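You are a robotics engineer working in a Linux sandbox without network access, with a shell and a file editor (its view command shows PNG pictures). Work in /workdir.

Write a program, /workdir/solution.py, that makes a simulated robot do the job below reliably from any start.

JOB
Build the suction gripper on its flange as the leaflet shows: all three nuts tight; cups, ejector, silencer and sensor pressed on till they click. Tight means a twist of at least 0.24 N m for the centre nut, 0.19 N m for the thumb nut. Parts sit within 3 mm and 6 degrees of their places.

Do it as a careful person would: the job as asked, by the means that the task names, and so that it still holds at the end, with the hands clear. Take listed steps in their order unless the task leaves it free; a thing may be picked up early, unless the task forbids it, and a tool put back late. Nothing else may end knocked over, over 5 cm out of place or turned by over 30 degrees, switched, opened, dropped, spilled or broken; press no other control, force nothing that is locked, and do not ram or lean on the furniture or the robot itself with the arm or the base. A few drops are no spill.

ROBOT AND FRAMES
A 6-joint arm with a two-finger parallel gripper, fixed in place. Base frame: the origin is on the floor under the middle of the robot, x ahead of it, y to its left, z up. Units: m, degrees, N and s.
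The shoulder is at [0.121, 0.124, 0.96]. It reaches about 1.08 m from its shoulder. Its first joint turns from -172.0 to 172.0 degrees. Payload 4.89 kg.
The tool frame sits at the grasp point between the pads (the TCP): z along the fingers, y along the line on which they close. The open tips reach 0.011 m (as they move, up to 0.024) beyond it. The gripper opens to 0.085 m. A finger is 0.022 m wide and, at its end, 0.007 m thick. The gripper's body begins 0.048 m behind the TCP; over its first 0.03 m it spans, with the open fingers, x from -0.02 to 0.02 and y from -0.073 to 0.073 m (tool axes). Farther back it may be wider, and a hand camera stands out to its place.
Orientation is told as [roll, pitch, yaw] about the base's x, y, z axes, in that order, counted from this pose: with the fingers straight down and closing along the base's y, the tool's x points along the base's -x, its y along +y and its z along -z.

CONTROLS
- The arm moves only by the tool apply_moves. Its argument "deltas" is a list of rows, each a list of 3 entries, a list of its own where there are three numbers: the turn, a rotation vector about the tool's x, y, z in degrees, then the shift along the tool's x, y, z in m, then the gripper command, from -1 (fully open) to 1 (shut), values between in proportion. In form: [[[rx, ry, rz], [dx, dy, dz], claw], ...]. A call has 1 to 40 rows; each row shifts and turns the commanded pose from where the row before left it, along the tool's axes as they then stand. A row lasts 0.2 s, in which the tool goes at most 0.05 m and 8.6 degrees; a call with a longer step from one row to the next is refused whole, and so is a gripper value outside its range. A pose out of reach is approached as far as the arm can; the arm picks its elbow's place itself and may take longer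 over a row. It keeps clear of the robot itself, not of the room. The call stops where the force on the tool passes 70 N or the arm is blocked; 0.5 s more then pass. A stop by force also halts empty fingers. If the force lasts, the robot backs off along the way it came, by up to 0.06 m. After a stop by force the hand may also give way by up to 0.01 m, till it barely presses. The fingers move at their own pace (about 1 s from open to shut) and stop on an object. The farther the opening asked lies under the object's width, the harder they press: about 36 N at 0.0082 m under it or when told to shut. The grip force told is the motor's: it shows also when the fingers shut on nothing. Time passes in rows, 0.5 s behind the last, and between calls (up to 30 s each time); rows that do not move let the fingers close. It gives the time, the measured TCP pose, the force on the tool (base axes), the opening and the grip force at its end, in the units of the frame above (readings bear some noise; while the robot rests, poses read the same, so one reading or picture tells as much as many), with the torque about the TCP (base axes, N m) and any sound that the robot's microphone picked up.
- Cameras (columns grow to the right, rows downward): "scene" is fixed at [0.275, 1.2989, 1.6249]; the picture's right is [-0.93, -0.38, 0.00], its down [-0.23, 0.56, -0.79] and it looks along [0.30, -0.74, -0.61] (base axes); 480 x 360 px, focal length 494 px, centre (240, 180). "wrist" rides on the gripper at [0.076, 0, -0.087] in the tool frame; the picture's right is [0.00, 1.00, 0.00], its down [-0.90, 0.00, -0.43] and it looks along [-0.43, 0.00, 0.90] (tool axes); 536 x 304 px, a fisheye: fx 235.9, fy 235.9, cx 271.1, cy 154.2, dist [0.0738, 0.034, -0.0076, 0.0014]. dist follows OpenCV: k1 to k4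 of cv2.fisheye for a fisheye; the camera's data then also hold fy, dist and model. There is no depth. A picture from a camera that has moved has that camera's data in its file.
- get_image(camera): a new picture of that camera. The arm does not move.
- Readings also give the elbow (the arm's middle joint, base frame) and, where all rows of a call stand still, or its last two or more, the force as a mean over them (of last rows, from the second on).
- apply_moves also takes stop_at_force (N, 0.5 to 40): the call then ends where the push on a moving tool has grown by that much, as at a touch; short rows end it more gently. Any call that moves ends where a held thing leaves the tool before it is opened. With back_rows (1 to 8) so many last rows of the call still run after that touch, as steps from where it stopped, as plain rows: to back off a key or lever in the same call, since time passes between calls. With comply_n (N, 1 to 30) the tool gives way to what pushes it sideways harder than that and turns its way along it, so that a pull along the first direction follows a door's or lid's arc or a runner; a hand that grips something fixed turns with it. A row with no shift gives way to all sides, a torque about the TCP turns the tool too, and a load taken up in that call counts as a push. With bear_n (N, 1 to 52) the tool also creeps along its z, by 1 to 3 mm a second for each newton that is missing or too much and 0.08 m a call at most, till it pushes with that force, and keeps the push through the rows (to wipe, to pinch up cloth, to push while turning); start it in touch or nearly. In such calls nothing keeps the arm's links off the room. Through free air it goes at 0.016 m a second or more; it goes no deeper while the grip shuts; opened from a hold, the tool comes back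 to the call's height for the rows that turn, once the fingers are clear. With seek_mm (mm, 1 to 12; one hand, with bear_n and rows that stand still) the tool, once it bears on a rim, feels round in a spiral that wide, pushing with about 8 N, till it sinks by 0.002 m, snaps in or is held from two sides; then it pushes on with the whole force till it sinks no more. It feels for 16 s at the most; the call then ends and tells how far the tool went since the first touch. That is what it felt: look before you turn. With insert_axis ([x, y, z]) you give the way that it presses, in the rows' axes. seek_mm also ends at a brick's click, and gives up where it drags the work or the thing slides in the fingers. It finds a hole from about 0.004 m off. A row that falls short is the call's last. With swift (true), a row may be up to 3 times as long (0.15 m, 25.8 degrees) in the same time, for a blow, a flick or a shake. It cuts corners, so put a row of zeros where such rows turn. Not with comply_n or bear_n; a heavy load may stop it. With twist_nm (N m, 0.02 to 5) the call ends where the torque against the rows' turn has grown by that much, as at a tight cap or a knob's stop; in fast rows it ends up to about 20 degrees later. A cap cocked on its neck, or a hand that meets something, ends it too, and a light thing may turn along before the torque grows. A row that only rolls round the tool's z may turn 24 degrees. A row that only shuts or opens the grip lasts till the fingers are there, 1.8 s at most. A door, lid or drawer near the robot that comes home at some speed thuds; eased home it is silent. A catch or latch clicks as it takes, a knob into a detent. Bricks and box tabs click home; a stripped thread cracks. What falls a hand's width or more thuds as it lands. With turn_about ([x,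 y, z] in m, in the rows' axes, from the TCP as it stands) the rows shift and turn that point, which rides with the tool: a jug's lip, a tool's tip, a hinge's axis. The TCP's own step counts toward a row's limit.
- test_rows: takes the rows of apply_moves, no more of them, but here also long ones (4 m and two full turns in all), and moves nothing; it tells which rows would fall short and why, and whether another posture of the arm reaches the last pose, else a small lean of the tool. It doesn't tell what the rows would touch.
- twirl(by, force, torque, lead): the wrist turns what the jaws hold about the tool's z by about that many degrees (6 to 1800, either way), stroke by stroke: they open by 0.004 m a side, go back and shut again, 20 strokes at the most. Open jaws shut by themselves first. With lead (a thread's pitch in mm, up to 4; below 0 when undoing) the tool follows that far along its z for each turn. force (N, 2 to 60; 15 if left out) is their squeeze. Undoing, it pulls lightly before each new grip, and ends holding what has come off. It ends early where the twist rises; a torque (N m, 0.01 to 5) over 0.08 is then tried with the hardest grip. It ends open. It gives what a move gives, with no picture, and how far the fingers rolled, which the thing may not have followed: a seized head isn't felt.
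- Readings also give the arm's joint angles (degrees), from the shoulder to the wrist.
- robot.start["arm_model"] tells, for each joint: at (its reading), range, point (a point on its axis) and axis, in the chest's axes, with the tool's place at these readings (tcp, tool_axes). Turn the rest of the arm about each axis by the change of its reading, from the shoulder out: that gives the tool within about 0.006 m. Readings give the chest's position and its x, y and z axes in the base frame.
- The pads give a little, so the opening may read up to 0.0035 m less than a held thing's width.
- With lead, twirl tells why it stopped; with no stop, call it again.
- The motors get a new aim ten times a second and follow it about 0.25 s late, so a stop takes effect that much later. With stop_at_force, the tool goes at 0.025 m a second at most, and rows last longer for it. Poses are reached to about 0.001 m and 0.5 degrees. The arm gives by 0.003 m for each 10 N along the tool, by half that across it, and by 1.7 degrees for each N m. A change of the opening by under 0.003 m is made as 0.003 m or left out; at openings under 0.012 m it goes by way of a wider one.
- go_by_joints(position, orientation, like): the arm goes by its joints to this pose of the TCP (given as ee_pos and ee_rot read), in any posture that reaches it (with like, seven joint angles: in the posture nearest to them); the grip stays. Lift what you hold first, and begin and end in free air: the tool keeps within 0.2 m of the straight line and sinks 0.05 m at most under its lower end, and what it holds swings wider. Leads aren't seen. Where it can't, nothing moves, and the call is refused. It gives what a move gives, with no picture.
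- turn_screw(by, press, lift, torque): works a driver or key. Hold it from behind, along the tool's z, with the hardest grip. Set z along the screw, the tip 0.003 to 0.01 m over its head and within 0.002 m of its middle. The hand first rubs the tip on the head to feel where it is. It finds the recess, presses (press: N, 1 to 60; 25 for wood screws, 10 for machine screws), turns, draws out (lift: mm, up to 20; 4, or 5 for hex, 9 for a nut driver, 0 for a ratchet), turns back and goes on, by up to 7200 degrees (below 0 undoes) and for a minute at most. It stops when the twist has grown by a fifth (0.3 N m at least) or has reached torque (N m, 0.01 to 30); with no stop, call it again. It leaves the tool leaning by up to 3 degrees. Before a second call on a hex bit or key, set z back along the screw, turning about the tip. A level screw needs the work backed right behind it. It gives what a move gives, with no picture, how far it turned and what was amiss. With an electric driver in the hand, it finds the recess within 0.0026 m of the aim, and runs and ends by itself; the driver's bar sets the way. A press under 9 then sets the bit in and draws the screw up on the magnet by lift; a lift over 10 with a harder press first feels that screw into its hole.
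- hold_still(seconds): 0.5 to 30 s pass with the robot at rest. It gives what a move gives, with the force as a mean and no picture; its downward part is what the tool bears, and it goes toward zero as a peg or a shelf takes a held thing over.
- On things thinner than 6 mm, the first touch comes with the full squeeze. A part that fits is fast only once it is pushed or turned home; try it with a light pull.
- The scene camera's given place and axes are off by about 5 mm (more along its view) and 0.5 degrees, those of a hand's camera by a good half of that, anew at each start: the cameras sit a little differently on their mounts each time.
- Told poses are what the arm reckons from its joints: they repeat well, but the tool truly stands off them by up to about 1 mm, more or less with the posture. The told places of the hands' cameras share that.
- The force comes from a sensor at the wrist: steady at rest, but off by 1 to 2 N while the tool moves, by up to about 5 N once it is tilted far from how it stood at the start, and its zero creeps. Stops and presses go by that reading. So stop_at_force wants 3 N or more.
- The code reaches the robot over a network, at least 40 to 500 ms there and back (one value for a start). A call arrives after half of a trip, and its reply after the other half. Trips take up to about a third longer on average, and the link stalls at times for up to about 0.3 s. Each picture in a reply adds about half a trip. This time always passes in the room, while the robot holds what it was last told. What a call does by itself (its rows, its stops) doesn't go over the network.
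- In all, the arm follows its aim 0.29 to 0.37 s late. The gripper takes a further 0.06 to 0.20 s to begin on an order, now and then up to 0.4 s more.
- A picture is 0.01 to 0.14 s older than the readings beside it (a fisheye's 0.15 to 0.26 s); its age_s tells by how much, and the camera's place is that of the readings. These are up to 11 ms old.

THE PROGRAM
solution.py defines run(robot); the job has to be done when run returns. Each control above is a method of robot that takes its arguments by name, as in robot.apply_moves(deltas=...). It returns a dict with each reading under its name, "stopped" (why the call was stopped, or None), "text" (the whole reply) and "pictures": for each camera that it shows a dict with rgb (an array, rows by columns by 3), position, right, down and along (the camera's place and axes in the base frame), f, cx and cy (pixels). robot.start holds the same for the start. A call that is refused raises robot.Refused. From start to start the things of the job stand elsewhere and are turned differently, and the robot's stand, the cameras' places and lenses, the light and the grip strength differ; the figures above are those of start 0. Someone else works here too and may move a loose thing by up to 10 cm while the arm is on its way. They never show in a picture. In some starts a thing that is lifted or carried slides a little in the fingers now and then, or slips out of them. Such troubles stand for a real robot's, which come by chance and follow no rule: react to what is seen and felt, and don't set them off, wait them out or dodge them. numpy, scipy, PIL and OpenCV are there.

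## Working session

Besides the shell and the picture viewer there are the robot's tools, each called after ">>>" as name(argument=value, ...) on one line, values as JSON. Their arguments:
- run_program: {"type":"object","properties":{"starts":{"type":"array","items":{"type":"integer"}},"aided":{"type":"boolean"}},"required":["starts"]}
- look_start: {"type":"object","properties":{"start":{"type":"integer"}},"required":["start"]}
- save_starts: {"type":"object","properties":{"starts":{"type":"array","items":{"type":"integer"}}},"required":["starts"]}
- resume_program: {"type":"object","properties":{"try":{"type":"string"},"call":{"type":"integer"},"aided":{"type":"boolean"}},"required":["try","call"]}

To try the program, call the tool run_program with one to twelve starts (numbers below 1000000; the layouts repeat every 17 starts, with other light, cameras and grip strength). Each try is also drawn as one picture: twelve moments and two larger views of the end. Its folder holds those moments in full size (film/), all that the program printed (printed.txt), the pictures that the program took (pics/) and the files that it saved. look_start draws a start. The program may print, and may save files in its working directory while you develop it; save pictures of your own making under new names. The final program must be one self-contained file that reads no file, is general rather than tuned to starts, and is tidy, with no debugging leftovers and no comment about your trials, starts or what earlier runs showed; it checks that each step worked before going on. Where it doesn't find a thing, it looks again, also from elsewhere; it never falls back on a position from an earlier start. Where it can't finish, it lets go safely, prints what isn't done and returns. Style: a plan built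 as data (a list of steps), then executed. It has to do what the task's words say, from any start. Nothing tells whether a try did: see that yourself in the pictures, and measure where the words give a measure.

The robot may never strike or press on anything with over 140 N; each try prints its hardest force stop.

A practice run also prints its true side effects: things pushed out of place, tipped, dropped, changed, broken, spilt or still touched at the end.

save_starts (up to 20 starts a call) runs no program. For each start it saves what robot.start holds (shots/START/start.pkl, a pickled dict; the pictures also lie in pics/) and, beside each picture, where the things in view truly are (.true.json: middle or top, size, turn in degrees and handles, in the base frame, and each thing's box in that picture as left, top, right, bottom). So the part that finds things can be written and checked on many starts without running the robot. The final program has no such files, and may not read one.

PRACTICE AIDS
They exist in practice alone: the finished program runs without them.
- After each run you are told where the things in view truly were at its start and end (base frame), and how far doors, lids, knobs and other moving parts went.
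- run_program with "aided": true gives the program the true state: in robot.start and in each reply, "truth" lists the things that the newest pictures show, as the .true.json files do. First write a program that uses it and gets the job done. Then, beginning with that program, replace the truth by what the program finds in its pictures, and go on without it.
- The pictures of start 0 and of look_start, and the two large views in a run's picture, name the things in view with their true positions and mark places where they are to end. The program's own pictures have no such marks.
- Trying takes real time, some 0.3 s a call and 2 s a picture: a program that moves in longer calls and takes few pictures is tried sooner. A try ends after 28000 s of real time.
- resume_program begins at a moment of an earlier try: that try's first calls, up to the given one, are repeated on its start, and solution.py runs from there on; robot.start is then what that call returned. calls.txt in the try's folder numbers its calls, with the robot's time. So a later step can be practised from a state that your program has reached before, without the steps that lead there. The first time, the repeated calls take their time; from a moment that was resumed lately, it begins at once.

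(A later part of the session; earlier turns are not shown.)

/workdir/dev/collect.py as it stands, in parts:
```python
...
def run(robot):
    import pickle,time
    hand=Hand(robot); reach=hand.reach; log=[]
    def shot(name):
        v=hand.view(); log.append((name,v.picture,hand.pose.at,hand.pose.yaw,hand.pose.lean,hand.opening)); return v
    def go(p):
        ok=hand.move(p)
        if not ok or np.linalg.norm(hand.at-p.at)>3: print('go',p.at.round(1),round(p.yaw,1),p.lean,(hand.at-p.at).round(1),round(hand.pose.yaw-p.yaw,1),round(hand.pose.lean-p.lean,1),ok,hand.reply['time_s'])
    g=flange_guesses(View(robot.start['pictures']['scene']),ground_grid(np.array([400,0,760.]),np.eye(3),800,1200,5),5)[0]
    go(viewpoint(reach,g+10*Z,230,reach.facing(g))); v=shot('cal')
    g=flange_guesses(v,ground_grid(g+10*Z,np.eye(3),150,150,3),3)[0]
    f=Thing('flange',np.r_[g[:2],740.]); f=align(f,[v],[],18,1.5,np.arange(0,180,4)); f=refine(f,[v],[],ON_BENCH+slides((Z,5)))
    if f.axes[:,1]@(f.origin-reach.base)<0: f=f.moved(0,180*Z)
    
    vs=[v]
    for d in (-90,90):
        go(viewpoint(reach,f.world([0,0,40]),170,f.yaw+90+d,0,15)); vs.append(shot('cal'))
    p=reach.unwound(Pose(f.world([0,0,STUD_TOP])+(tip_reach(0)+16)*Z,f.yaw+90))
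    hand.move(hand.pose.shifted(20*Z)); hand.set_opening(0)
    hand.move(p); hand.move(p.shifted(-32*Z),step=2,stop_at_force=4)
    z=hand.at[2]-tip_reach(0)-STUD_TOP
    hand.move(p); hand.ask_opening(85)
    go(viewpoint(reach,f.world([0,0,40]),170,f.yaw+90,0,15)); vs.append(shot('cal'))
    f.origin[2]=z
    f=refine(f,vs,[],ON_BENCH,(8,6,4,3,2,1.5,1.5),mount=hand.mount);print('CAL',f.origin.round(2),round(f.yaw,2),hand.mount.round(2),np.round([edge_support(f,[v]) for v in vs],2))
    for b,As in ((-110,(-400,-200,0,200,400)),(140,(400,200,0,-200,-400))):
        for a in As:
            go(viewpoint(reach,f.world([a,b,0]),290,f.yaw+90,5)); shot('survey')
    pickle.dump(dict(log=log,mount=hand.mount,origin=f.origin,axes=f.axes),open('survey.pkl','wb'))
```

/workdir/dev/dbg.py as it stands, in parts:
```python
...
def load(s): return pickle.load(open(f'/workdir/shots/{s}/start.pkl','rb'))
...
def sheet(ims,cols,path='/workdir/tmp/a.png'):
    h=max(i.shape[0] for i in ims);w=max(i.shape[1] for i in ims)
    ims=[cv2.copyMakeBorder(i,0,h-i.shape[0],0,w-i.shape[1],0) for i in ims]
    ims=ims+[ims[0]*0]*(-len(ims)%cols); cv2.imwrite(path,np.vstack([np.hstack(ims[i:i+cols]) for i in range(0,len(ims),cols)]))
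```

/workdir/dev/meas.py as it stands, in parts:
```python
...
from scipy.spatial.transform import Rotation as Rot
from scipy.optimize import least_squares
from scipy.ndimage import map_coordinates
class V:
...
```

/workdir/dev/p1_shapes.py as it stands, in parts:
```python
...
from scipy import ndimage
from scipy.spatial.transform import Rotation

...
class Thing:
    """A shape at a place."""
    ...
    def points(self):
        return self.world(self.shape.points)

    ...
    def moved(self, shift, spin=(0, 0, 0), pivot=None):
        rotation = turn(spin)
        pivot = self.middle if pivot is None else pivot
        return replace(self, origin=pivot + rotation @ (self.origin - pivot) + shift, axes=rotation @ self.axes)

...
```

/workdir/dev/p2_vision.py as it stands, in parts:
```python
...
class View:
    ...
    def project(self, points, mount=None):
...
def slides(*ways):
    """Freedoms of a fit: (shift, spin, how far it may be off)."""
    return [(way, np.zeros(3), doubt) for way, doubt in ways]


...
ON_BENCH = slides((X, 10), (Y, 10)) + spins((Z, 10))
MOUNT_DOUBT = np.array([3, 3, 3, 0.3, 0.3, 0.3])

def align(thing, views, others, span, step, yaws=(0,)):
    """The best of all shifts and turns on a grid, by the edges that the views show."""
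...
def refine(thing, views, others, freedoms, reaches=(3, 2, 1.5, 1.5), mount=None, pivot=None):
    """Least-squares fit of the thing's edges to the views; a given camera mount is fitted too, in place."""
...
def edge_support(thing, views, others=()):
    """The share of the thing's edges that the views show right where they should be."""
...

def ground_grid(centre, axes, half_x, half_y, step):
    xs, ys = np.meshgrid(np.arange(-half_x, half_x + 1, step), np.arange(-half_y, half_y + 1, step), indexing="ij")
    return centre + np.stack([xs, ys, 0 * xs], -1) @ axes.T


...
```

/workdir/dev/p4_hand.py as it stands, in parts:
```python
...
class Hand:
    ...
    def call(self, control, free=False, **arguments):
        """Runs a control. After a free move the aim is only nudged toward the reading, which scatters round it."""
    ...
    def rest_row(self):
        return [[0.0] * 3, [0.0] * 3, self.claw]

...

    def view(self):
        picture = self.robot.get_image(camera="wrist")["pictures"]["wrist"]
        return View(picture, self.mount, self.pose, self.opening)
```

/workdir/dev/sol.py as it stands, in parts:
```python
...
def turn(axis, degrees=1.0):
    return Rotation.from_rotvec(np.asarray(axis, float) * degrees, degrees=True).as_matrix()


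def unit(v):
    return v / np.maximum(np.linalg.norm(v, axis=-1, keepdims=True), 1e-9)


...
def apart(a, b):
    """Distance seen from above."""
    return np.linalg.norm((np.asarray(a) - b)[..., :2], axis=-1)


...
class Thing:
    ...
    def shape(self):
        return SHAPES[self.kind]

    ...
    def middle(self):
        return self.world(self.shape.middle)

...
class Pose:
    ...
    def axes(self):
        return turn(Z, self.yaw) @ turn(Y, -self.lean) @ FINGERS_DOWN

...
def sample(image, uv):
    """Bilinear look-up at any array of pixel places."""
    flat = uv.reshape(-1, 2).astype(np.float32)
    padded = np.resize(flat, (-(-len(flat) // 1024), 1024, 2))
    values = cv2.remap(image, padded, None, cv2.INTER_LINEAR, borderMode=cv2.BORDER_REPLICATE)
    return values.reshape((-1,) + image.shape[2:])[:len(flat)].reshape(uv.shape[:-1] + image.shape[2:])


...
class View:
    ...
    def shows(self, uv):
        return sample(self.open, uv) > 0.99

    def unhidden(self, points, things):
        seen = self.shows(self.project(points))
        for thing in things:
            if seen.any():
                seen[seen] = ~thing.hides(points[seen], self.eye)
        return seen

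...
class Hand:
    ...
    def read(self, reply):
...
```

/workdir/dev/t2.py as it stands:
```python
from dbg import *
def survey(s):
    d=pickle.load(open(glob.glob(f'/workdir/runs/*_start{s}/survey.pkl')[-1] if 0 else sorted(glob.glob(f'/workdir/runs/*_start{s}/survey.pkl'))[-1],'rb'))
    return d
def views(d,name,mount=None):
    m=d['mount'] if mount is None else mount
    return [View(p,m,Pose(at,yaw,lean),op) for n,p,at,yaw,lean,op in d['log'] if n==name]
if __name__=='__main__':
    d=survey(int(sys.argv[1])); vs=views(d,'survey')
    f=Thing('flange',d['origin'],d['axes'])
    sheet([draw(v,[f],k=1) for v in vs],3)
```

View /workdir/tmp/a.png

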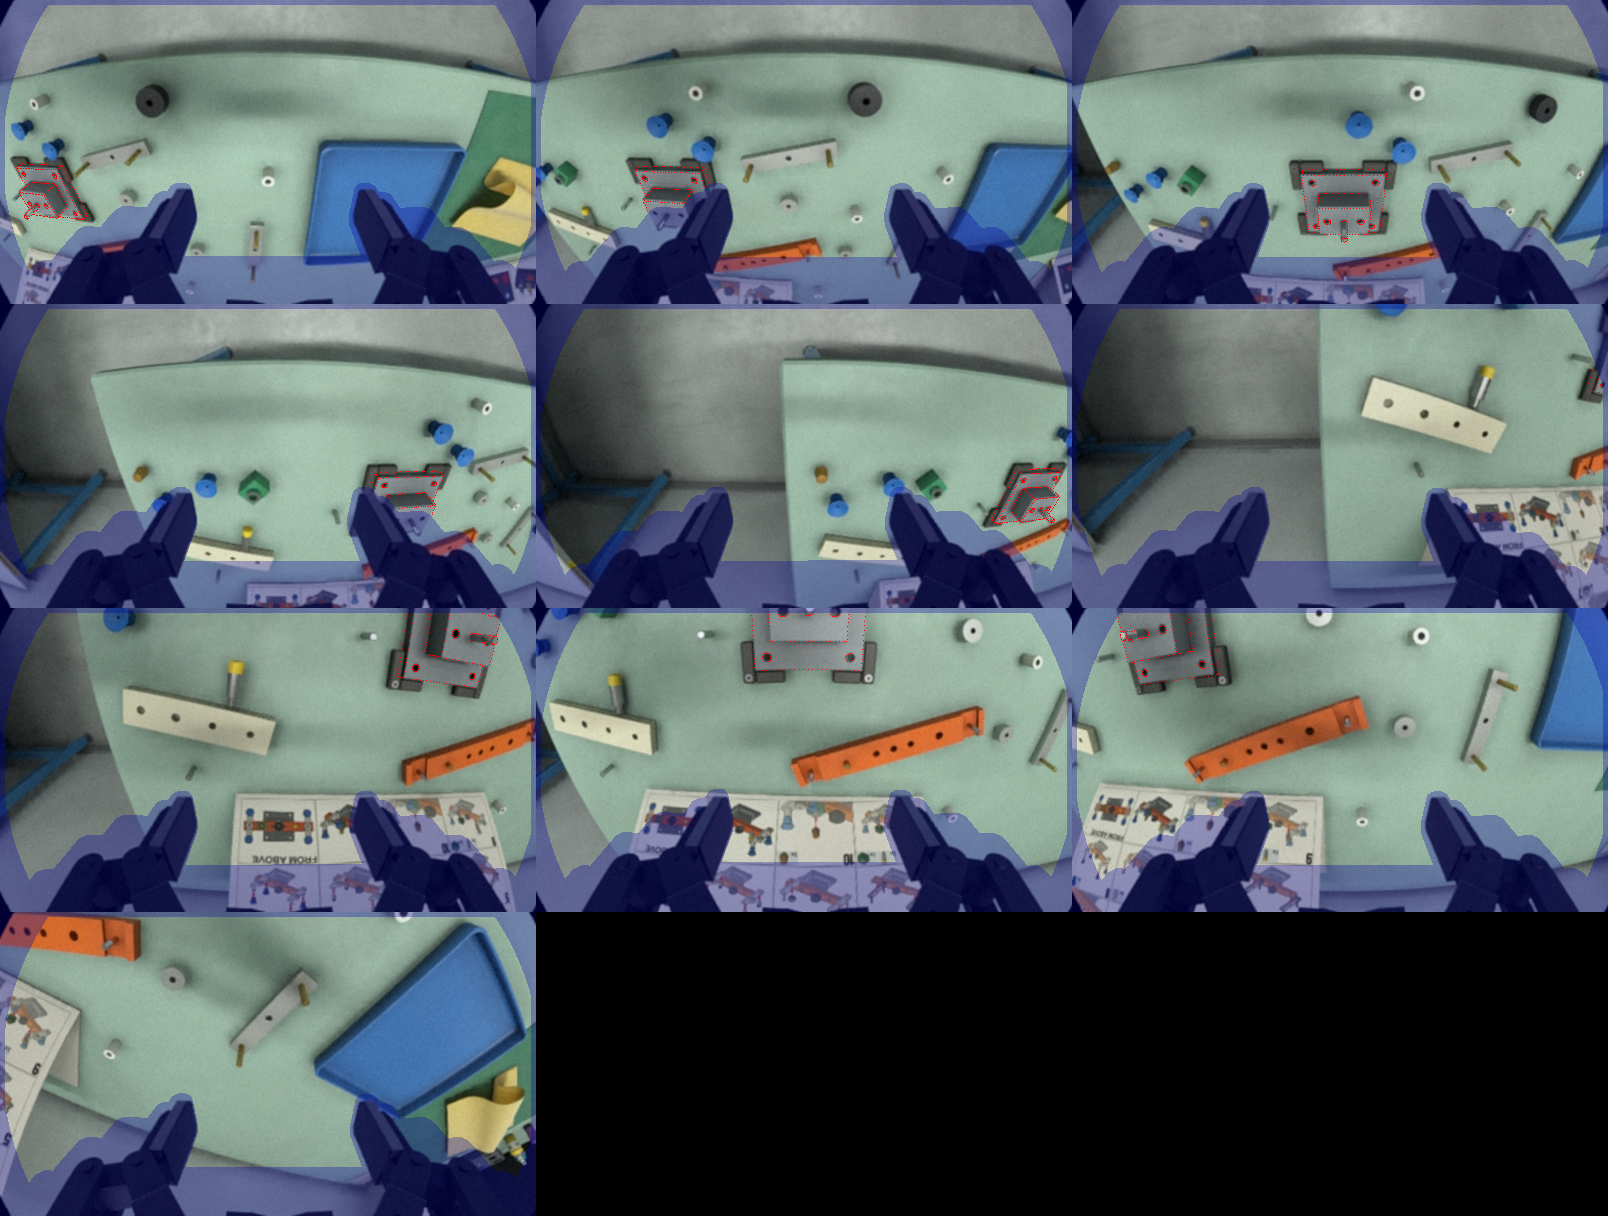

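```bash
cd /workdir/dev; python - <<'E'
import re
s=open('p2_vision.py').read()
s=s.replace("MOUNT_DOUBT = np.array([3, 3, 3, 0.3, 0.3, 0.3])","MOUNT_DOUBT = np.array([3, 3, 5, 0.3, 0.3, 0.3])")
s=s.replace('''def ground_grid(''','''def calibrate(flange, views, mount):
    """Fits the flange to each view alone, then finds the camera mount (in place) that makes them agree."""
    alone = [refine(align(flange, [view], [], 16, 1, (-2, 0, 2)), [view], [], ON_BENCH + slides((Z, 8)),
                    (4, 3, 3, 2, 1.5)) for view in views]
    seen = [view.project(fit.points[::40]) for view, fit in zip(views, alone)]

    def placed(x):
        return flange.moved(x[0] * X + x[1] * Y, x[2] * Z)

    def misfit(x):
        return np.concatenate([(view.project(placed(x).points[::40], x[3:]) - uv).ravel()
                               for view, uv in zip(views, seen)] + [x[3:] / MOUNT_DOUBT])

    best = least_squares(misfit, np.r_[0, 0, 0, mount], loss="soft_l1").x
    mount[:] = best[3:]
    return refine(placed(best), views, [], ON_BENCH, (3, 2, 2, 1.5, 1.5), mount=mount)


def ground_grid(''')
open('p2_vision.py','w').write(s)
s=open('p1_shapes.py').read()
s=s.replace("from scipy.spatial.transform","from scipy.optimize import least_squares\nfrom scipy.spatial.transform")
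open('p1_shapes.py','w').write(s)
E
cat > t3.py <<'E'
from t2 import *
for s in (0,4,5,6,9,10,11,12,13,15):
    d=survey(s); m=np.zeros(6); vs=views(d,'cal',m); t=time.time()
    f=Thing('flange',d['origin']+[3,-3,0],d['axes'])
    f=calibrate(f,vs,m)
    print(s,f.origin.round(2),round(f.yaw,2),m.round(2),np.round([edge_support(f,[v]) for v in vs],2),'was',(d['origin']-f.origin).round(1),round(time.time()-t,1))
    d.update(mount=m,origin=f.origin,axes=f.axes); pickle.dump(d,open(sorted(glob.glob(f'/workdir/runs/*_start{s}/survey.pkl'))[-1],'wb'))
E
python t3.py
```

```text
0 [684.99 286.24 739.91] -90.22 [-2.05  2.31  1.9   0.15  0.04 -0.06] [0.71 0.71 0.61 0.75] was [-0. -0.  0.] 0.6
4 [585.96 386.26 739.41] -90.71 [-1.16  0.71 -5.66  0.5  -0.17  0.33] [0.6  0.69 0.56 0.7 ] was [-0. -0.  0.] 0.5
5 [ 473.97 -495.73  740.01] -135.87 [ 2.4   0.27  1.57  0.21 -0.53  0.37] [0.72 0.71 0.68 0.78] was [-0. -0.  0.] 0.6
6 [636.28 334.61 739.91] -89.96 [0.39 0.05 0.02 0.03 0.35 0.1 ] [0.68 0.73 0.64 0.78] was [0. 0. 0.] 0.6
9 [585.62 333.89 740.01] -89.92 [-0.67  2.91 -2.18 -0.27 -0.05 -0.03] [0.67 0.71 0.6  0.77] was [-0. -0.  0.] 0.6
10 [635.03 335.93 739.71] -90.14 [-0.78  1.22 -5.2   0.3   0.32 -0.05] [0.7  0.75 0.65 0.79] was [ 0. -0.  0.] 0.6
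11 [584.03 285.04 739.81] -88.84 [-3.77  1.21  7.53  0.24  0.92 -1.03] [0.61 0.69 0.64 0.77] was [-0. -0.  0.] 0.6
12 [634.6  285.69 740.11] -90.25 [ 1.7   4.75 -3.17 -0.11  0.18  0.13] [0.72 0.7  0.63 0.82] was [-4.1 -4.1  0. ] 0.6
13 [684.15 234.45 739.71] -90.15 [2.49 1.77 3.64 0.05 0.02 0.28] [0.79 0.75 0.7  0.84] was [ 0. -0.  0.] 0.6
15 [635.91 286.24 740.21] -89.91 [-3.46 -0.57  7.71  0.06 -0.06  0.02] [0.78 0.77 0.71 0.84] was [-0.  0.  0.] 0.6
```

```bash
cd /workdir/dev; cat > t3.py <<'E'
from t2 import *
for s in (0,4,5,6,9,10,11,12,13,15):
    d=survey(s); m=d['mount'].copy(); vs=views(d,'cal',m); t=time.time(); sv=views(d,'survey',m)
    f=Thing('flange',d['origin'],d['axes'])
    f=refine(f,vs+sv,[],ON_BENCH,(4,3,2,2,1.5,1.5),mount=m)
    print(s,f.origin.round(2),round(f.yaw,2),m.round(2),np.round([edge_support(f,[v]) for v in vs+sv],2),'was',(d['origin']-f.origin).round(1),round(time.time()-t,1))
    d.update(mount=m,origin=f.origin,axes=f.axes); pickle.dump(d,open(sorted(glob.glob(f'/workdir/runs/*_start{s}/survey.pkl'))[-1],'wb'))
    tr=[t for p in glob.glob(f'/workdir/shots/{s}/pics/*.true.json') for t in json.load(open(p))['things']]
    print([ (t['centre'],t['yaw']) for t in tr if 'flange' in t['name']], len({tuple(t['centre']) for t in tr}))
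E
python t3.py
```

```text
0 [685.02 286.26 739.91] -89.94 [-2.39  0.7   1.23 -0.37  0.19 -0.27] [0.62 0.69 0.61 0.74 0.76 0.73 0.8  0.76 0.76 0.55 0.76 0.82 0.71 0.  ] was [-0. -0.  0.] 0.8
[] 16
4 [586.03 386.24 739.41] -89.93 [-2.26 -0.55 -6.34  0.09  0.28 -0.28] [0.48 0.69 0.55 0.67 0.72 0.46 0.72 0.72 0.71 0.61 0.69 0.77 0.72 0.  ] was [-0.1  0.   0. ] 0.9
[] 16
5 [ 474.07 -495.78  740.01] -134.85 [ 0.64 -0.08  1.13  0.07  0.09 -0.31] [0.65 0.66 0.67 0.78 0.81 0.71 0.84 0.75 0.8  0.55 0.66 0.82 0.59 0.45] was [-0.1  0.1  0. ] 0.8
[] 16
6 [636.32 334.68 739.91] -89.91 [ 0.13 -0.71 -0.56 -0.2   0.41  0.14] [0.67 0.72 0.63 0.76 0.8  0.73 0.85 0.74 0.79 0.68 0.76 0.84 0.77 0.  ] was [-0.  -0.1  0. ] 0.8
[] 16
9 [585.68 333.94 740.01] -89.9 [-0.52  1.65 -3.1  -0.67 -0.11  0.01] [0.64 0.71 0.58 0.74 0.77 0.59 0.77 0.77 0.78 0.6  0.76 0.42 0.54 0.  ] was [-0.1 -0.1  0. ] 0.8
[] 16
10 [635.12 335.98 739.71] -89.93 [-0.64  0.23 -6.07 -0.03  0.29 -0.17] [0.67 0.74 0.63 0.77 0.77 0.46 0.72 0.71 0.77 0.71 0.67 0.81 0.76 0.  ] was [-0.1 -0.   0. ] 0.8
[] 16
11 [584.12 284.95 739.81] -90.0 [-2.54 -0.07  6.65 -0.15  0.31 -0.01] [0.35 0.69 0.64 0.72 0.78 0.58 0.74 0.76 0.76 0.43 0.42 0.86 0.76 0.  ] was [-0.1  0.1  0. ] 0.7
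[] 16
12 [634.59 285.72 740.11] -89.97 [ 1.24  3.86 -3.54 -0.39  0.35 -0.07] [0.72 0.69 0.62 0.81 0.78 0.76 0.76 0.75 0.82 0.67 0.38 0.75 0.38 0.  ] was [ 0. -0.  0.] 0.8
[] 16
13 [684.11 234.49 739.71] -89.91 [ 2.34  1.01  3.04 -0.21  0.1   0.12] [0.78 0.76 0.7  0.84 0.8  0.75 0.83 0.71 0.81 0.56 0.82 0.89 0.75 0.  ] was [ 0. -0.  0.] 0.7
[] 16
15 [635.95 286.25 740.21] -89.93 [-3.6  -1.49  7.03 -0.24 -0.04  0.09] [0.77 0.76 0.71 0.82 0.79 0.79 0.51 0.74 0.78 0.41 0.78 0.88 0.8  0.  ] was [-0. -0.  0.] 0.7
[] 16
```

```bash
cd /workdir/dev; python - <<'E'
s=open('p4_hand.py').read()
s=s.replace('''    def view(self):
''','''    def view(self):
        """A picture is older than its readings, so the arm rests a moment first."""
        self.call("apply_moves", free=True, deltas=[self.rest_row()])
''')
open('p4_hand.py','w').write(s)
s=open('collect.py').read()
s=s.replace("f=refine(f,vs,[],ON_BENCH,(8,6,4,3,2,1.5,1.5),mount=hand.mount);print('CAL',f.origin.round(2),round(f.yaw,2),hand.mount.round(2),np.round([edge_support(f,[v]) for v in vs],2))","f=calibrate(f,vs,hand.mount)")
s=s.replace("shot('survey')","vs.append(shot('survey'))")
s=s.replace("    pickle.dump","    f=refine(f,vs,[],ON_BENCH,(4,3,2,2,1.5,1.5),mount=hand.mount);print('CAL',f.origin.round(2),round(f.yaw,2),hand.mount.round(2),np.round([edge_support(f,[v]) for v in vs],2))\n    pickle.dump")
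open('collect.py','w').write(s)
E
cat p[0-9]_*.py collect.py > ../solution.py
```

```text
(no output)
```

>>> run_program(starts=[1,2,3,7,8,14,16,11])

```text
start 1: the program ran to its end; ended at 58 s after 47 calls; force stops 0; side effects: none; picture: runs/007_start1/film.png
truly, at the start (base frame, m): dowel pin middle [0.872, 0.26, 0.754], turned -179.0 degrees; gripper beam middle [0.74, 0.377, 0.757], turned 92.0 degrees; cross arm middle [0.595, 0.464, 0.762], turned -96.0 degrees; spacer sleeve middle [0.679, 0.37, 0.752], turned -117.0 degrees; spacer sleeve middle [0.561, 0.387, 0.752], turned -66.0 degrees; cross arm middle [0.741, 0.567, 0.762], turned -109.0 degrees; spacer sleeve middle [0.502, 0.398, 0.752], turned -89.0 degrees; spacer sleeve middle [0.451, 0.557, 0.752], turned -30.0 degrees; centre nut middle [0.577, 0.663, 0.751], turned -35.0 degrees; thumb nut middle [0.485, 0.633, 0.748], turned -121.0 degrees; suction cup middle [0.508, 0.333, 0.753], turned 120.0 degrees; suction cup middle [0.508, -0.028, 0.753], turned -74.0 degrees; thumb nut middle [0.483, 0.491, 0.748], turned 102.0 degrees; suction cup middle [0.506, 0.085, 0.753], turned 3.0 degrees; suction cup middle [0.611, 0.169, 0.753], turned 16.0 degrees; vacuum ejector middle [0.589, -0.064, 0.757], turned -104.0 degrees
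truly, at the end (base frame, m): dowel pin middle [0.872, 0.26, 0.754], turned -179.0 degrees; gripper beam middle [0.74, 0.377, 0.757], turned 92.0 degrees; cross arm middle [0.595, 0.464, 0.762], turned -96.0 degrees; spacer sleeve middle [0.679, 0.37, 0.752], turned -117.0 degrees; spacer sleeve middle [0.561, 0.387, 0.752], turned -66.0 degrees; cross arm middle [0.741, 0.567, 0.762], turned -109.0 degrees; spacer sleeve middle [0.502, 0.398, 0.752], turned -89.0 degrees; spacer sleeve middle [0.451, 0.557, 0.752], turned -30.0 degrees; centre nut middle [0.577, 0.663, 0.751], turned -35.0 degrees; thumb nut middle [0.485, 0.633, 0.748], turned -121.0 degrees; suction cup middle [0.508, 0.333, 0.753], turned 120.0 degrees; suction cup middle [0.508, -0.028, 0.753], turned -74.0 degrees; thumb nut middle [0.483, 0.491, 0.748], turned 102.0 degrees; suction cup middle [0.506, 0.085, 0.753], turned 3.0 degrees; suction cup middle [0.611, 0.169, 0.753], turned 16.0 degrees; vacuum ejector middle [0.589, -0.064, 0.757], turned -104.0 degrees
CAL [633.7  285.25 740.61] -89.92 [-2.44  0.11  1.72 -0.18  0.36  0.05] [0.74 0.73 0.68 0.81 0.83 0.78 0.84 0.75 0.79 0.62 0.81 0.89 0.77 0.  ]

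start 2: the program ran to its end; ended at 73 s after 47 calls; force stops 0; side effects: none; picture: runs/007_start2/film.png
truly, at the start (base frame, m): dowel pin middle [0.512, 0.073, 0.754], turned -97.0 degrees; dowel pin middle [0.476, 0.157, 0.754], turned 74.0 degrees; gripper beam middle [0.729, 0.209, 0.757], turned -100.0 degrees; cross arm middle [0.713, 0.433, 0.762], turned 64.0 degrees; spacer sleeve middle [0.71, 0.647, 0.752], turned -81.0 degrees; spacer sleeve middle [0.514, 0.45, 0.752], turned 162.0 degrees; cross arm middle [0.804, 0.524, 0.762], turned 85.0 degrees; spacer sleeve middle [0.676, 0.583, 0.752], turned -70.0 degrees; spacer sleeve middle [0.447, 0.323, 0.752], turned 11.0 degrees; centre nut middle [0.447, 0.47, 0.751], turned 167.0 degrees; thumb nut middle [0.594, 0.332, 0.748], turned 71.0 degrees; suction cup middle [0.789, -0.006, 0.753], turned -112.0 degrees; suction cup middle [0.798, 0.048, 0.753], turned -75.0 degrees; thumb nut middle [0.588, 0.392, 0.748], turned 110.0 degrees; suction cup middle [0.469, -0.156, 0.753], turned 83.0 degrees; suction cup middle [0.444, -0.02, 0.753], turned -117.0 degrees
truly, at the end (base frame, m): gripper beam middle [0.729, 0.209, 0.757], turned -100.0 degrees; cross arm middle [0.713, 0.433, 0.762], turned 64.0 degrees; spacer sleeve middle [0.71, 0.647, 0.752], turned -81.0 degrees; spacer sleeve middle [0.514, 0.45, 0.752], turned 162.0 degrees; cross arm middle [0.804, 0.524, 0.762], turned 85.0 degrees; spacer sleeve middle [0.676, 0.583, 0.752], turned -70.0 degrees; spacer sleeve middle [0.447, 0.323, 0.752], turned 11.0 degrees; centre nut middle [0.447, 0.47, 0.751], turned 167.0 degrees; thumb nut middle [0.594, 0.332, 0.748], turned 71.0 degrees; suction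 cup middle [0.789, -0.006, 0.753], turned -112.0 degrees; suction cup middle [0.798, 0.048, 0.753], turned -75.0 degrees; thumb nut middle [0.588, 0.392, 0.748], turned 110.0 degrees; suction cup middle [0.469, -0.156, 0.753], turned 83.0 degrees; suction cup middle [0.444, -0.02, 0.753], turned -117.0 degrees; vacuum ejector middle [0.434, 0.182, 0.757], turned -40.0 degrees; silencer middle [0.796, -0.155, 0.752], turned 151.0 degrees
CAL [584.03 233.63 739.41] -90.06 [-0.83  0.59 -2.54 -0.45  0.1   0.04] [0.7  0.73 0.64 0.79 0.79 0.74 0.86 0.75 0.78 0.63 0.81 0.8  0.71 0.63]

start 3: the program ran to its end; ended at 62 s after 47 calls; force stops 0; side effects: none; picture: runs/007_start3/film.png
truly, at the start (base frame, m): dowel pin middle [0.535, 0.126, 0.754], turned -169.0 degrees; dowel pin middle [0.646, 0.178, 0.754], turned 72.0 degrees; gripper beam middle [0.451, 0.26, 0.757], turned 96.0 degrees; cross arm middle [0.77, 0.326, 0.762], turned -81.0 degrees; spacer sleeve middle [0.622, 0.385, 0.752], turned 119.0 degrees; spacer sleeve middle [0.573, 0.49, 0.752], turned -177.0 degrees; cross arm middle [0.686, 0.631, 0.762], turned 103.0 degrees; spacer sleeve middle [0.717, 0.556, 0.752], turned -116.0 degrees; spacer sleeve middle [0.524, 0.421, 0.752], turned -22.0 degrees; centre nut middle [0.581, 0.442, 0.751], turned 120.0 degrees; thumb nut middle [0.441, 0.454, 0.748], turned 81.0 degrees; suction cup middle [0.766, 0.246, 0.753], turned 19.0 degrees; suction cup middle [0.853, 0.006, 0.753], turned -113.0 degrees; thumb nut middle [0.431, 0.724, 0.748], turned 160.0 degrees; suction cup middle [0.637, -0.087, 0.753], turned -150.0 degrees; suction cup middle [0.622, 0.117, 0.753], turned -168.0 degrees
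truly, at the end (base frame, m): dowel pin middle [0.646, 0.178, 0.754], turned 72.0 degrees; gripper beam middle [0.451, 0.26, 0.757], turned 96.0 degrees; cross arm middle [0.77, 0.326, 0.762], turned -81.0 degrees; spacer sleeve middle [0.622, 0.385, 0.752], turned 119.0 degrees; spacer sleeve middle [0.573, 0.49, 0.752], turned -177.0 degrees; cross arm middle [0.686, 0.631, 0.762], turned 103.0 degrees; spacer sleeve middle [0.717, 0.556, 0.752], turned -116.0 degrees; spacer sleeve middle [0.524, 0.421, 0.752], turned -22.0 degrees; centre nut middle [0.581, 0.442, 0.751], turned 120.0 degrees; thumb nut middle [0.441, 0.454, 0.748], turned 81.0 degrees; suction cup middle [0.766, 0.246, 0.753], turned 19.0 degrees; suction cup middle [0.853, 0.006, 0.753], turned -113.0 degrees; thumb nut middle [0.431, 0.724, 0.748], turned 160.0 degrees; suction cup middle [0.637, -0.087, 0.753], turned -150.0 degrees; suction cup middle [0.622, 0.117, 0.753], turned -168.0 degrees; vacuum ejector middle [0.575, 0.172, 0.757], turned -151.0 degrees
CAL [585.45 285.71 740.31] -90.08 [-0.54  1.09 -0.93 -0.06  0.11 -0.09] [0.67 0.69 0.59 0.72 0.77 0.73 0.82 0.72 0.81 0.6  0.81 0.79 0.75 0.41]

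start 7: the program ran to its end; ended at 65 s after 47 calls; force stops 0; side effects: none; picture: runs/007_start7/film.png
truly, at the start (base frame, m): dowel pin middle [0.567, -0.505, 0.754], turned -150.0 degrees; dowel pin middle [0.6, -0.347, 0.754], turned -25.0 degrees; gripper beam middle [0.827, -0.174, 0.757], turned -90.0 degrees; cross arm middle [0.679, 0.141, 0.762], turned -3.0 degrees; spacer sleeve middle [0.767, -0.197, 0.752], turned 162.0 degrees; spacer sleeve middle [0.638, -0.029, 0.752], turned -157.0 degrees; cross arm middle [0.513, 0.04, 0.762], turned -172.0 degrees; spacer sleeve middle [0.783, -0.068, 0.752], turned 74.0 degrees; spacer sleeve middle [0.872, 0.155, 0.752], turned 127.0 degrees; centre nut middle [0.578, 0.164, 0.751], turned 97.0 degrees; thumb nut middle [0.576, 0.021, 0.748], turned 147.0 degrees; suction cup middle [0.503, -0.221, 0.753], turned -28.0 degrees; suction cup middle [0.517, -0.308, 0.753], turned -173.0 degrees; thumb nut middle [0.464, -0.149, 0.748], turned 175.0 degrees; suction cup middle [0.749, -0.262, 0.753], turned -37.0 degrees; suction cup middle [0.577, -0.441, 0.753], turned -159.0 degrees
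truly, at the end (base frame, m): gripper beam middle [0.827, -0.174, 0.757], turned -90.0 degrees; cross arm middle [0.679, 0.141, 0.762], turned -3.0 degrees; spacer sleeve middle [0.767, -0.197, 0.752], turned 162.0 degrees; spacer sleeve middle [0.638, -0.029, 0.752], turned -157.0 degrees; cross arm middle [0.513, 0.04, 0.762], turned -172.0 degrees; spacer sleeve middle [0.783, -0.068, 0.752], turned 74.0 degrees; spacer sleeve middle [0.872, 0.155, 0.752], turned 127.0 degrees; centre nut middle [0.578, 0.164, 0.751], turned 97.0 degrees; thumb nut middle [0.576, 0.021, 0.748], turned 147.0 degrees; suction cup middle [0.503, -0.221, 0.753], turned -28.0 degrees; suction cup middle [0.517, -0.308, 0.753], turned -173.0 degrees; thumb nut middle [0.464, -0.149, 0.748], turned 175.0 degrees; suction cup middle [0.749, -0.262, 0.753], turned -37.0 degrees; suction cup middle [0.577, -0.441, 0.753], turned -159.0 degrees; vacuum ejector middle [0.508, -0.373, 0.757], turned 137.0 degrees; silencer middle [0.742, -0.308, 0.752], turned 168.0 degrees
CAL [ 634.1  -165.77  739.01] -89.98 [ 0.59  1.54 -2.56  0.03  0.08 -0.12] [0.79 0.72 0.74 0.8  0.81 0.74 0.82 0.75 0.83 0.68 0.79 0.75 0.72 0.61]

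start 8: the program ran to its end; ended at 69 s after 47 calls; force stops 0; side effects: none; picture: runs/007_start8/film.png
truly, at the start (base frame, m): dowel pin middle [0.429, 0.108, 0.754], turned 164.0 degrees; dowel pin middle [0.684, 0.246, 0.754], turned -31.0 degrees; gripper beam middle [0.729, 0.222, 0.757], turned -90.0 degrees; cross arm middle [0.622, 0.511, 0.762], turned 91.0 degrees; spacer sleeve middle [0.488, 0.31, 0.752], turned 10.0 degrees; spacer sleeve middle [0.56, 0.321, 0.752], turned -54.0 degrees; cross arm middle [0.639, 0.39, 0.762], turned 76.0 degrees; spacer sleeve middle [0.649, 0.462, 0.752], turned -95.0 degrees; spacer sleeve middle [0.82, 0.502, 0.752], turned -113.0 degrees; centre nut middle [0.66, 0.092, 0.751], turned 34.0 degrees; thumb nut middle [0.514, 0.471, 0.748], turned 154.0 degrees; suction cup middle [0.582, 0.074, 0.753], turned -90.0 degrees; suction cup middle [0.518, 0.125, 0.753], turned 115.0 degrees; thumb nut middle [0.539, 0.569, 0.748], turned -162.0 degrees; suction cup middle [0.784, 0.0, 0.753], turned 94.0 degrees; suction cup middle [0.485, 0.253, 0.753], turned 148.0 degrees
truly, at the end (base frame, m): dowel pin middle [0.429, 0.108, 0.754], turned 164.0 degrees; dowel pin middle [0.684, 0.246, 0.754], turned -31.0 degrees; gripper beam middle [0.729, 0.222, 0.757], turned -90.0 degrees; cross arm middle [0.622, 0.511, 0.762], turned 91.0 degrees; spacer sleeve middle [0.488, 0.31, 0.752], turned 10.0 degrees; spacer sleeve middle [0.56, 0.321, 0.752], turned -54.0 degrees; cross arm middle [0.639, 0.39, 0.762], turned 76.0 degrees; spacer sleeve middle [0.649, 0.462, 0.752], turned -95.0 degrees; spacer sleeve middle [0.82, 0.502, 0.752], turned -113.0 degrees; centre nut middle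 [0.66, 0.092, 0.751], turned 34.0 degrees; thumb nut middle [0.514, 0.471, 0.748], turned 154.0 degrees; suction cup middle [0.582, 0.074, 0.753], turned -90.0 degrees; suction cup middle [0.518, 0.125, 0.753], turned 115.0 degrees; thumb nut middle [0.539, 0.569, 0.748], turned -162.0 degrees; suction cup middle [0.784, 0.0, 0.753], turned 94.0 degrees; suction cup middle [0.485, 0.253, 0.753], turned 148.0 degrees
CAL [585.2  234.2  739.81] -90.01 [ 1.82  2.23  3.37  0.02 -0.05  0.21] [0.67 0.72 0.66 0.76 0.76 0.77 0.85 0.77 0.79 0.48 0.78 0.83 0.76 0.44]

start 14: the program ran to its end; ended at 68 s after 47 calls; force stops 0; side effects: none; picture: runs/007_start14/film.png
truly, at the start (base frame, m): dowel pin middle [0.648, 0.115, 0.754], turned 161.0 degrees; dowel pin middle [0.599, 0.057, 0.754], turned -63.0 degrees; gripper beam middle [0.677, 0.264, 0.757], turned -98.0 degrees; cross arm middle [0.725, 0.482, 0.762], turned -11.0 degrees; spacer sleeve middle [0.409, 0.331, 0.752], turned -31.0 degrees; spacer sleeve middle [0.468, 0.385, 0.752], turned -14.0 degrees; cross arm middle [0.756, 0.604, 0.762], turned 86.0 degrees; spacer sleeve middle [0.535, 0.584, 0.752], turned -79.0 degrees; spacer sleeve middle [0.478, 0.488, 0.752], turned -63.0 degrees; centre nut middle [0.61, 0.449, 0.751], turned -20.0 degrees; thumb nut middle [0.57, 0.506, 0.748], turned 94.0 degrees; suction cup middle [0.577, 0.136, 0.753], turned -138.0 degrees; suction cup middle [0.586, -0.042, 0.753], turned -142.0 degrees; thumb nut middle [0.444, 0.574, 0.748], turned -162.0 degrees; suction cup middle [0.411, 0.084, 0.753], turned -176.0 degrees; suction cup middle [0.436, 0.254, 0.753], turned 131.0 degrees
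truly, at the end (base frame, m): gripper beam middle [0.677, 0.264, 0.757], turned -98.0 degrees; cross arm middle [0.725, 0.482, 0.762], turned -11.0 degrees; spacer sleeve middle [0.409, 0.331, 0.752], turned -31.0 degrees; spacer sleeve middle [0.468, 0.385, 0.752], turned -14.0 degrees; cross arm middle [0.756, 0.604, 0.762], turned 86.0 degrees; spacer sleeve middle [0.535, 0.584, 0.752], turned -79.0 degrees; spacer sleeve middle [0.478, 0.488, 0.752], turned -63.0 degrees; centre nut middle [0.61, 0.449, 0.751], turned -20.0 degrees; thumb nut middle [0.57, 0.506, 0.748], turned 94.0 degrees; suction cup middle [0.586, -0.042, 0.753], turned -142.0 degrees; thumb nut middle [0.444, 0.574, 0.748], turned -162.0 degrees; suction cup middle [0.411, 0.084, 0.753], turned -176.0 degrees; suction cup middle [0.436, 0.254, 0.753], turned 131.0 degrees; silencer middle [0.434, 0.199, 0.752], turned 149.0 degrees; part sensor middle [0.55, -0.098, 0.765], turned -146.0 degrees; blue tray middle [0.555, 0.85, 0.752], turned -90.0 degrees
CAL [535.77 284.17 739.91] -89.99 [ 1.63  1.88  5.07 -0.17 -0.15  0.19] [0.71 0.7  0.68 0.79 0.8  0.79 0.8  0.77 0.8  0.36 0.83 0.85 0.79 0.37]

start 16: the program ran to its end; ended at 62 s after 47 calls; force stops 0; side effects: none; picture: runs/007_start16/film.png
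truly, at the start (base frame, m): gripper beam middle [0.749, 0.369, 0.757], turned -95.0 degrees; cross arm middle [0.591, 0.532, 0.762], turned 28.0 degrees; spacer sleeve middle [0.6, 0.631, 0.752], turned -25.0 degrees; spacer sleeve middle [0.436, 0.363, 0.752], turned 162.0 degrees; cross arm middle [0.85, 0.554, 0.762], turned -69.0 degrees; spacer sleeve middle [0.524, 0.622, 0.752], turned 129.0 degrees; spacer sleeve middle [0.531, 0.366, 0.752], turned 158.0 degrees; centre nut middle [0.49, 0.512, 0.751], turned 28.0 degrees; thumb nut middle [0.63, 0.195, 0.748], turned 152.0 degrees; suction cup middle [0.428, -0.082, 0.753], turned 171.0 degrees; suction cup middle [0.466, 0.105, 0.753], turned 83.0 degrees; thumb nut middle [0.484, 0.578, 0.748], turned 117.0 degrees; suction cup middle [0.813, -0.03, 0.753], turned -59.0 degrees; suction cup middle [0.522, 0.056, 0.753], turned 159.0 degrees; vacuum ejector middle [0.456, 0.278, 0.757], turned 79.0 degrees; silencer middle [0.564, 0.109, 0.752], turned 180.0 degrees
truly, at the end (base frame, m): dowel pin middle [0.777, 0.132, 0.754], turned 87.0 degrees; gripper beam middle [0.749, 0.369, 0.757], turned -95.0 degrees; cross arm middle [0.591, 0.532, 0.762], turned 28.0 degrees; spacer sleeve middle [0.6, 0.631, 0.752], turned -25.0 degrees; spacer sleeve middle [0.436, 0.363, 0.752], turned 162.0 degrees; cross arm middle [0.85, 0.554, 0.762], turned -69.0 degrees; spacer sleeve middle [0.524, 0.622, 0.752], turned 129.0 degrees; spacer sleeve middle [0.531, 0.366, 0.752], turned 158.0 degrees; centre nut middle [0.49, 0.512, 0.751], turned 28.0 degrees; thumb nut middle [0.63, 0.195, 0.748], turned 152.0 degrees; suction cup middle [0.466, 0.105, 0.753], turned 83.0 degrees; thumb nut middle [0.484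, 0.578, 0.748], turned 117.0 degrees; suction cup middle [0.813, -0.03, 0.753], turned -59.0 degrees; suction cup middle [0.522, 0.056, 0.753], turned 159.0 degrees; vacuum ejector middle [0.456, 0.278, 0.757], turned 79.0 degrees; silencer middle [0.564, 0.109, 0.752], turned 180.0 degrees
CAL [583.79 285.57 740.01] -89.98 [ 2.21  1.9   0.55 -0.2   0.24  0.13] [0.7  0.77 0.67 0.82 0.84 0.79 0.86 0.77 0.83 0.69 0.82 0.85 0.76 0.34]

start 11: the program ran to its end; ended at 61 s after 47 calls; force stops 0; side effects: none; picture: runs/007_start11/film.png
truly, at the start (base frame, m): dowel pin middle [0.639, 0.197, 0.754], turned 160.0 degrees; dowel pin middle [0.602, 0.012, 0.754], turned 107.0 degrees; gripper beam middle [0.69, 0.307, 0.757], turned -93.0 degrees; cross arm middle [0.566, 0.58, 0.762], turned -41.0 degrees; spacer sleeve middle [0.462, 0.618, 0.752], turned 169.0 degrees; spacer sleeve middle [0.571, 0.468, 0.752], turned -114.0 degrees; cross arm middle [0.808, 0.283, 0.762], turned 167.0 degrees; spacer sleeve middle [0.54, 0.388, 0.752], turned 99.0 degrees; spacer sleeve middle [0.603, 0.408, 0.752], turned -141.0 degrees; centre nut middle [0.594, 0.116, 0.751], turned -113.0 degrees; thumb nut middle [0.792, 0.605, 0.748], turned 72.0 degrees; suction cup middle [0.566, 0.186, 0.753], turned 127.0 degrees; suction cup middle [0.46, 0.231, 0.753], turned -39.0 degrees; thumb nut middle [0.46, 0.35, 0.748], turned -112.0 degrees; suction cup middle [0.466, 0.035, 0.753], turned -177.0 degrees; suction cup middle [0.489, 0.175, 0.753], turned -77.0 degrees
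truly, at the end (base frame, m): dowel pin middle [0.639, 0.197, 0.754], turned 160.0 degrees; dowel pin middle [0.602, 0.012, 0.754], turned 107.0 degrees; gripper beam middle [0.69, 0.307, 0.757], turned -93.0 degrees; cross arm middle [0.566, 0.58, 0.762], turned -41.0 degrees; spacer sleeve middle [0.462, 0.618, 0.752], turned 169.0 degrees; spacer sleeve middle [0.571, 0.468, 0.752], turned -114.0 degrees; cross arm middle [0.808, 0.283, 0.762], turned 167.0 degrees; spacer sleeve middle [0.54, 0.388, 0.752], turned 99.0 degrees; spacer sleeve middle [0.603, 0.408, 0.752], turned -141.0 degrees; centre nut middle [0.594, 0.116, 0.751], turned -113.0 degrees; thumb nut middle [0.792, 0.605, 0.748], turned 72.0 degrees; suction cup middle [0.566, 0.186, 0.753], turned 127.0 degrees; suction cup middle [0.46, 0.231, 0.753], turned -39.0 degrees; thumb nut middle [0.46, 0.35, 0.748], turned -112.0 degrees; suction cup middle [0.466, 0.035, 0.753], turned -177.0 degrees; suction cup middle [0.489, 0.175, 0.753], turned -77.0 degrees
CAL [584.07 284.98 740.01] -90.01 [-2.1   1.2   7.14  0.15  0.22 -0.03] [0.71 0.73 0.62 0.8  0.81 0.78 0.85 0.76 0.79 0.52 0.81 0.85 0.79 0.29]
```

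```bash
cd /workdir/dev; cat > t4.py <<'E'
from t2 import *
NAMES={'dowel pin':'pin','gripper beam':'beam','cross arm':'cross arm','spacer sleeve':'sleeve','centre nut':'centre nut','thumb nut':'thumb nut','suction cup':'cup','vacuum ejector':'ejector','silencer':'silencer','part sensor':'sensor'}
def truth(s,z=740):
    tr={tuple(t['centre']):t for p in glob.glob(f'/workdir/shots/{s}/pics/*.true.json') for t in json.load(open(p))['things']}
    return [Thing(NAMES[t['name']],np.r_[np.array(t['centre'][:2])*1e3,z],turn(Z,t['yaw'])) for t in tr.values() if t['name'] in NAMES and t['tilt']<5]
if __name__=='__main__':
    C={}
    for s in range(17):
        d=survey(s); vs=views(d,'survey'); T=truth(s,d['origin'][2]); f=Thing('flange',d['origin'],d['axes'])
        for t in T+[f]:
            near=[v for v in vs if np.linalg.norm(v.eye-t.origin)<420 and v.shows(v.project(t.middle[None]))[0]]
            t2=refine(t,near,[o for o in T+[f] if o is not t],ON_BENCH)
            C.setdefault('E '+t.kind,[]).append([edge_support(t2,near,[o for o in T+[f] if o is not t]),len(near),apart(t.origin,t2.origin)])
            for v in near:
                P=t2.points; n=t2.shape.normals@t2.axes.T; face=(unit(v.eye-P)*n).sum(1)
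                ok=(face>0.3); ok[ok]=v.unhidden(P[ok]+.3*n[ok],[t2]+[o for o in T if o is not t])
                c=sample(v.colour,v.project(P[ok])) if ok.any() else None
                for p in set(t2.shape.paints[ok]):
                    C.setdefault(t.kind+':'+p,[]).append(np.median(c[t2.shape.paints[ok]==p],0))
    for k in sorted(C):
        a=np.array(C[k]); print(f'{k:20}',len(a),*[np.percentile(a[:,i],[2,15,50,85,98]).round(2) for i in range(3)])
E
time python t4.py
```

```text
E beam               17 [0.61 0.75 0.84 0.87 0.9 ] [2.   3.   3.   3.   3.68] [0.26 1.04 1.27 1.78 1.98]
E centre nut         17 [0.63 0.84 0.87 0.89 0.9 ] [1.32 2.   3.   3.6  4.  ] [0.45 0.89 1.19 1.66 1.81]
E cross arm          34 [0.68 0.81 0.85 0.88 0.89] [1.   2.   3.   3.   4.34] [0.45 0.85 1.24 1.8  2.21]
E cup                68 [0.67 0.72 0.77 0.82 0.86] [1. 2. 3. 4. 5.] [0.43 0.66 1.16 2.02 2.72]
E ejector            5 [0.71 0.73 0.84 0.89 0.89] [2.08 2.6  3.   3.   3.  ] [0.78 1.03 1.42 1.63 1.68]
E flange             17 [0.64 0.72 0.81 0.82 0.83] [3.   3.   4.   4.   4.68] [0.02 0.03 0.16 0.38 0.73]
E pin                26 [0.68 0.75 0.8  0.87 0.88] [1.5 2.  3.  4.  6. ] [0.5  0.75 1.28 1.8  2.  ]
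E silencer           3 [0.75 0.78 0.84 0.9  0.92] [3.   3.   3.   3.7  3.96] [1.3  1.47 1.94 1.97 1.98]
E sleeve             68 [0.65 0.75 0.81 0.84 0.89] [1.34 2.   3.   4.   5.66] [0.56 0.95 1.43 1.91 2.37]
E thumb nut          34 [0.63 0.7  0.74 0.79 0.82] [2.   2.95 3.   4.   6.  ] [0.5  0.82 1.43 1.85 2.19]
beam:brass           50 [0.4  0.79 0.86 0.92 0.94] [-1.1  -0.94 -0.77 -0.7  -0.51] [-1.23 -1.09 -0.94 -0.77 -0.29]
beam:orange          50 [0.71 0.79 0.82 0.83 0.84] [-0.57 -0.55 -0.52 -0.45 -0.41] [-0.7  -0.65 -0.54 -0.46 -0.41]
beam:steel           50 [0.37 0.41 0.45 0.54 0.74] [-0.31 -0.16 -0.08 -0.06 -0.03] [-0.81 -0.69 -0.57 -0.5  -0.44]
centre nut:black     47 [0.04 0.05 0.06 0.11 0.13] [0.04 0.05 0.07 0.08 0.1 ] [-1.26 -1.12 -1.03 -0.9  -0.7 ]
cross arm:brass      91 [0.15 0.17 0.19 0.22 0.26] [-0.44 -0.38 -0.32 -0.27 -0.24] [-0.66 -0.57 -0.49 -0.43 -0.03]
cross arm:metal      91 [0.1  0.11 0.12 0.14 0.14] [0.03 0.04 0.05 0.06 0.09] [-0.26 -0.18 -0.11  0.01  0.26]
cup:blue             201 [-0.5  -0.47 -0.44 -0.42 -0.39] [0.51 0.52 0.54 0.55 0.57] [-0.75 -0.61 -0.52 -0.45 -0.4 ]
ejector:green        14 [-0.51 -0.49 -0.47 -0.43 -0.4 ] [-0.23 -0.23 -0.22 -0.2  -0.19] [-0.86 -0.77 -0.6  -0.49 -0.43]
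ejector:metal        14 [-0.32 -0.22 -0.15 -0.06  0.  ] [-0.16 -0.11 -0.09 -0.03  0.  ] [-0.83 -0.56 -0.51 -0.43 -0.36]
flange:grey          61 [0.1  0.1  0.11 0.11 0.12] [0.1  0.1  0.11 0.11 0.12] [-0.61 -0.48 -0.34 -0.23 -0.18]
flange:steel         56 [0.1  0.1  0.11 0.11 0.15] [0.07 0.08 0.09 0.09 0.1 ] [-0.78 -0.68 -0.59 -0.42  0.33]
pin:steel            81 [-0.04 -0.03 -0.02 -0.01  0.09] [-0.03 -0.02 -0.02 -0.01  0.05] [-0.65 -0.5  -0.4  -0.34 -0.15]
silencer:brown       10 [0.27 0.28 0.29 0.3  0.31] [-0.52 -0.5  -0.47 -0.44 -0.43] [-0.77 -0.7  -0.61 -0.55 -0.54]
sleeve:metal         204 [0.05 0.07 0.09 0.11 0.14] [-0.02 -0.01  0.    0.01  0.05] [-0.45 -0.34 -0.24 -0.14  0.25]
thumb nut:metal      109 [0.08 0.09 0.11 0.13 0.14] [0.03 0.04 0.05 0.06 0.07] [-0.27 -0.19 -0.1   0.05  0.26]
real	0m21.593s
user	0m21.652s
sys	0m0.136s
```

```bash
cd /workdir/dev; cat > t5.py <<'E'
from t2 import *
def ortho(s,h=8,step=2):
    d=survey(s); vs=views(d,'survey'); g=ground_grid(d['origin']+[0,0,h]+d['axes'][:,1]*40,d['axes'],620,340,step)
    best=np.full(g.shape[:2],1e9); im=np.zeros(g.shape,np.uint8)
    for v in vs:
        uv=v.project(g); dist=apart(g,v.eye)+1e6*~v.shows(uv); m=dist<np.minimum(best,1e5); best[m]=dist[m]; im[m]=sample(np.array(v.picture['rgb']),uv)[m]
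    return np.ascontiguousarray(im.transpose(1,0,2)[::-1,:,::-1])
if __name__=='__main__':
    ims=[]
    for s in map(int,sys.argv[1:]):
        im=ortho(s); cv2.putText(im,str(s),(5,20),0,.7,(0,0,255),2); ims.append(im)
    sheet(ims,3)
E
python t5.py 1 2 3 4 5 6 7 8 9 10 11 12 13 14 15
```

```text
(no output)
```

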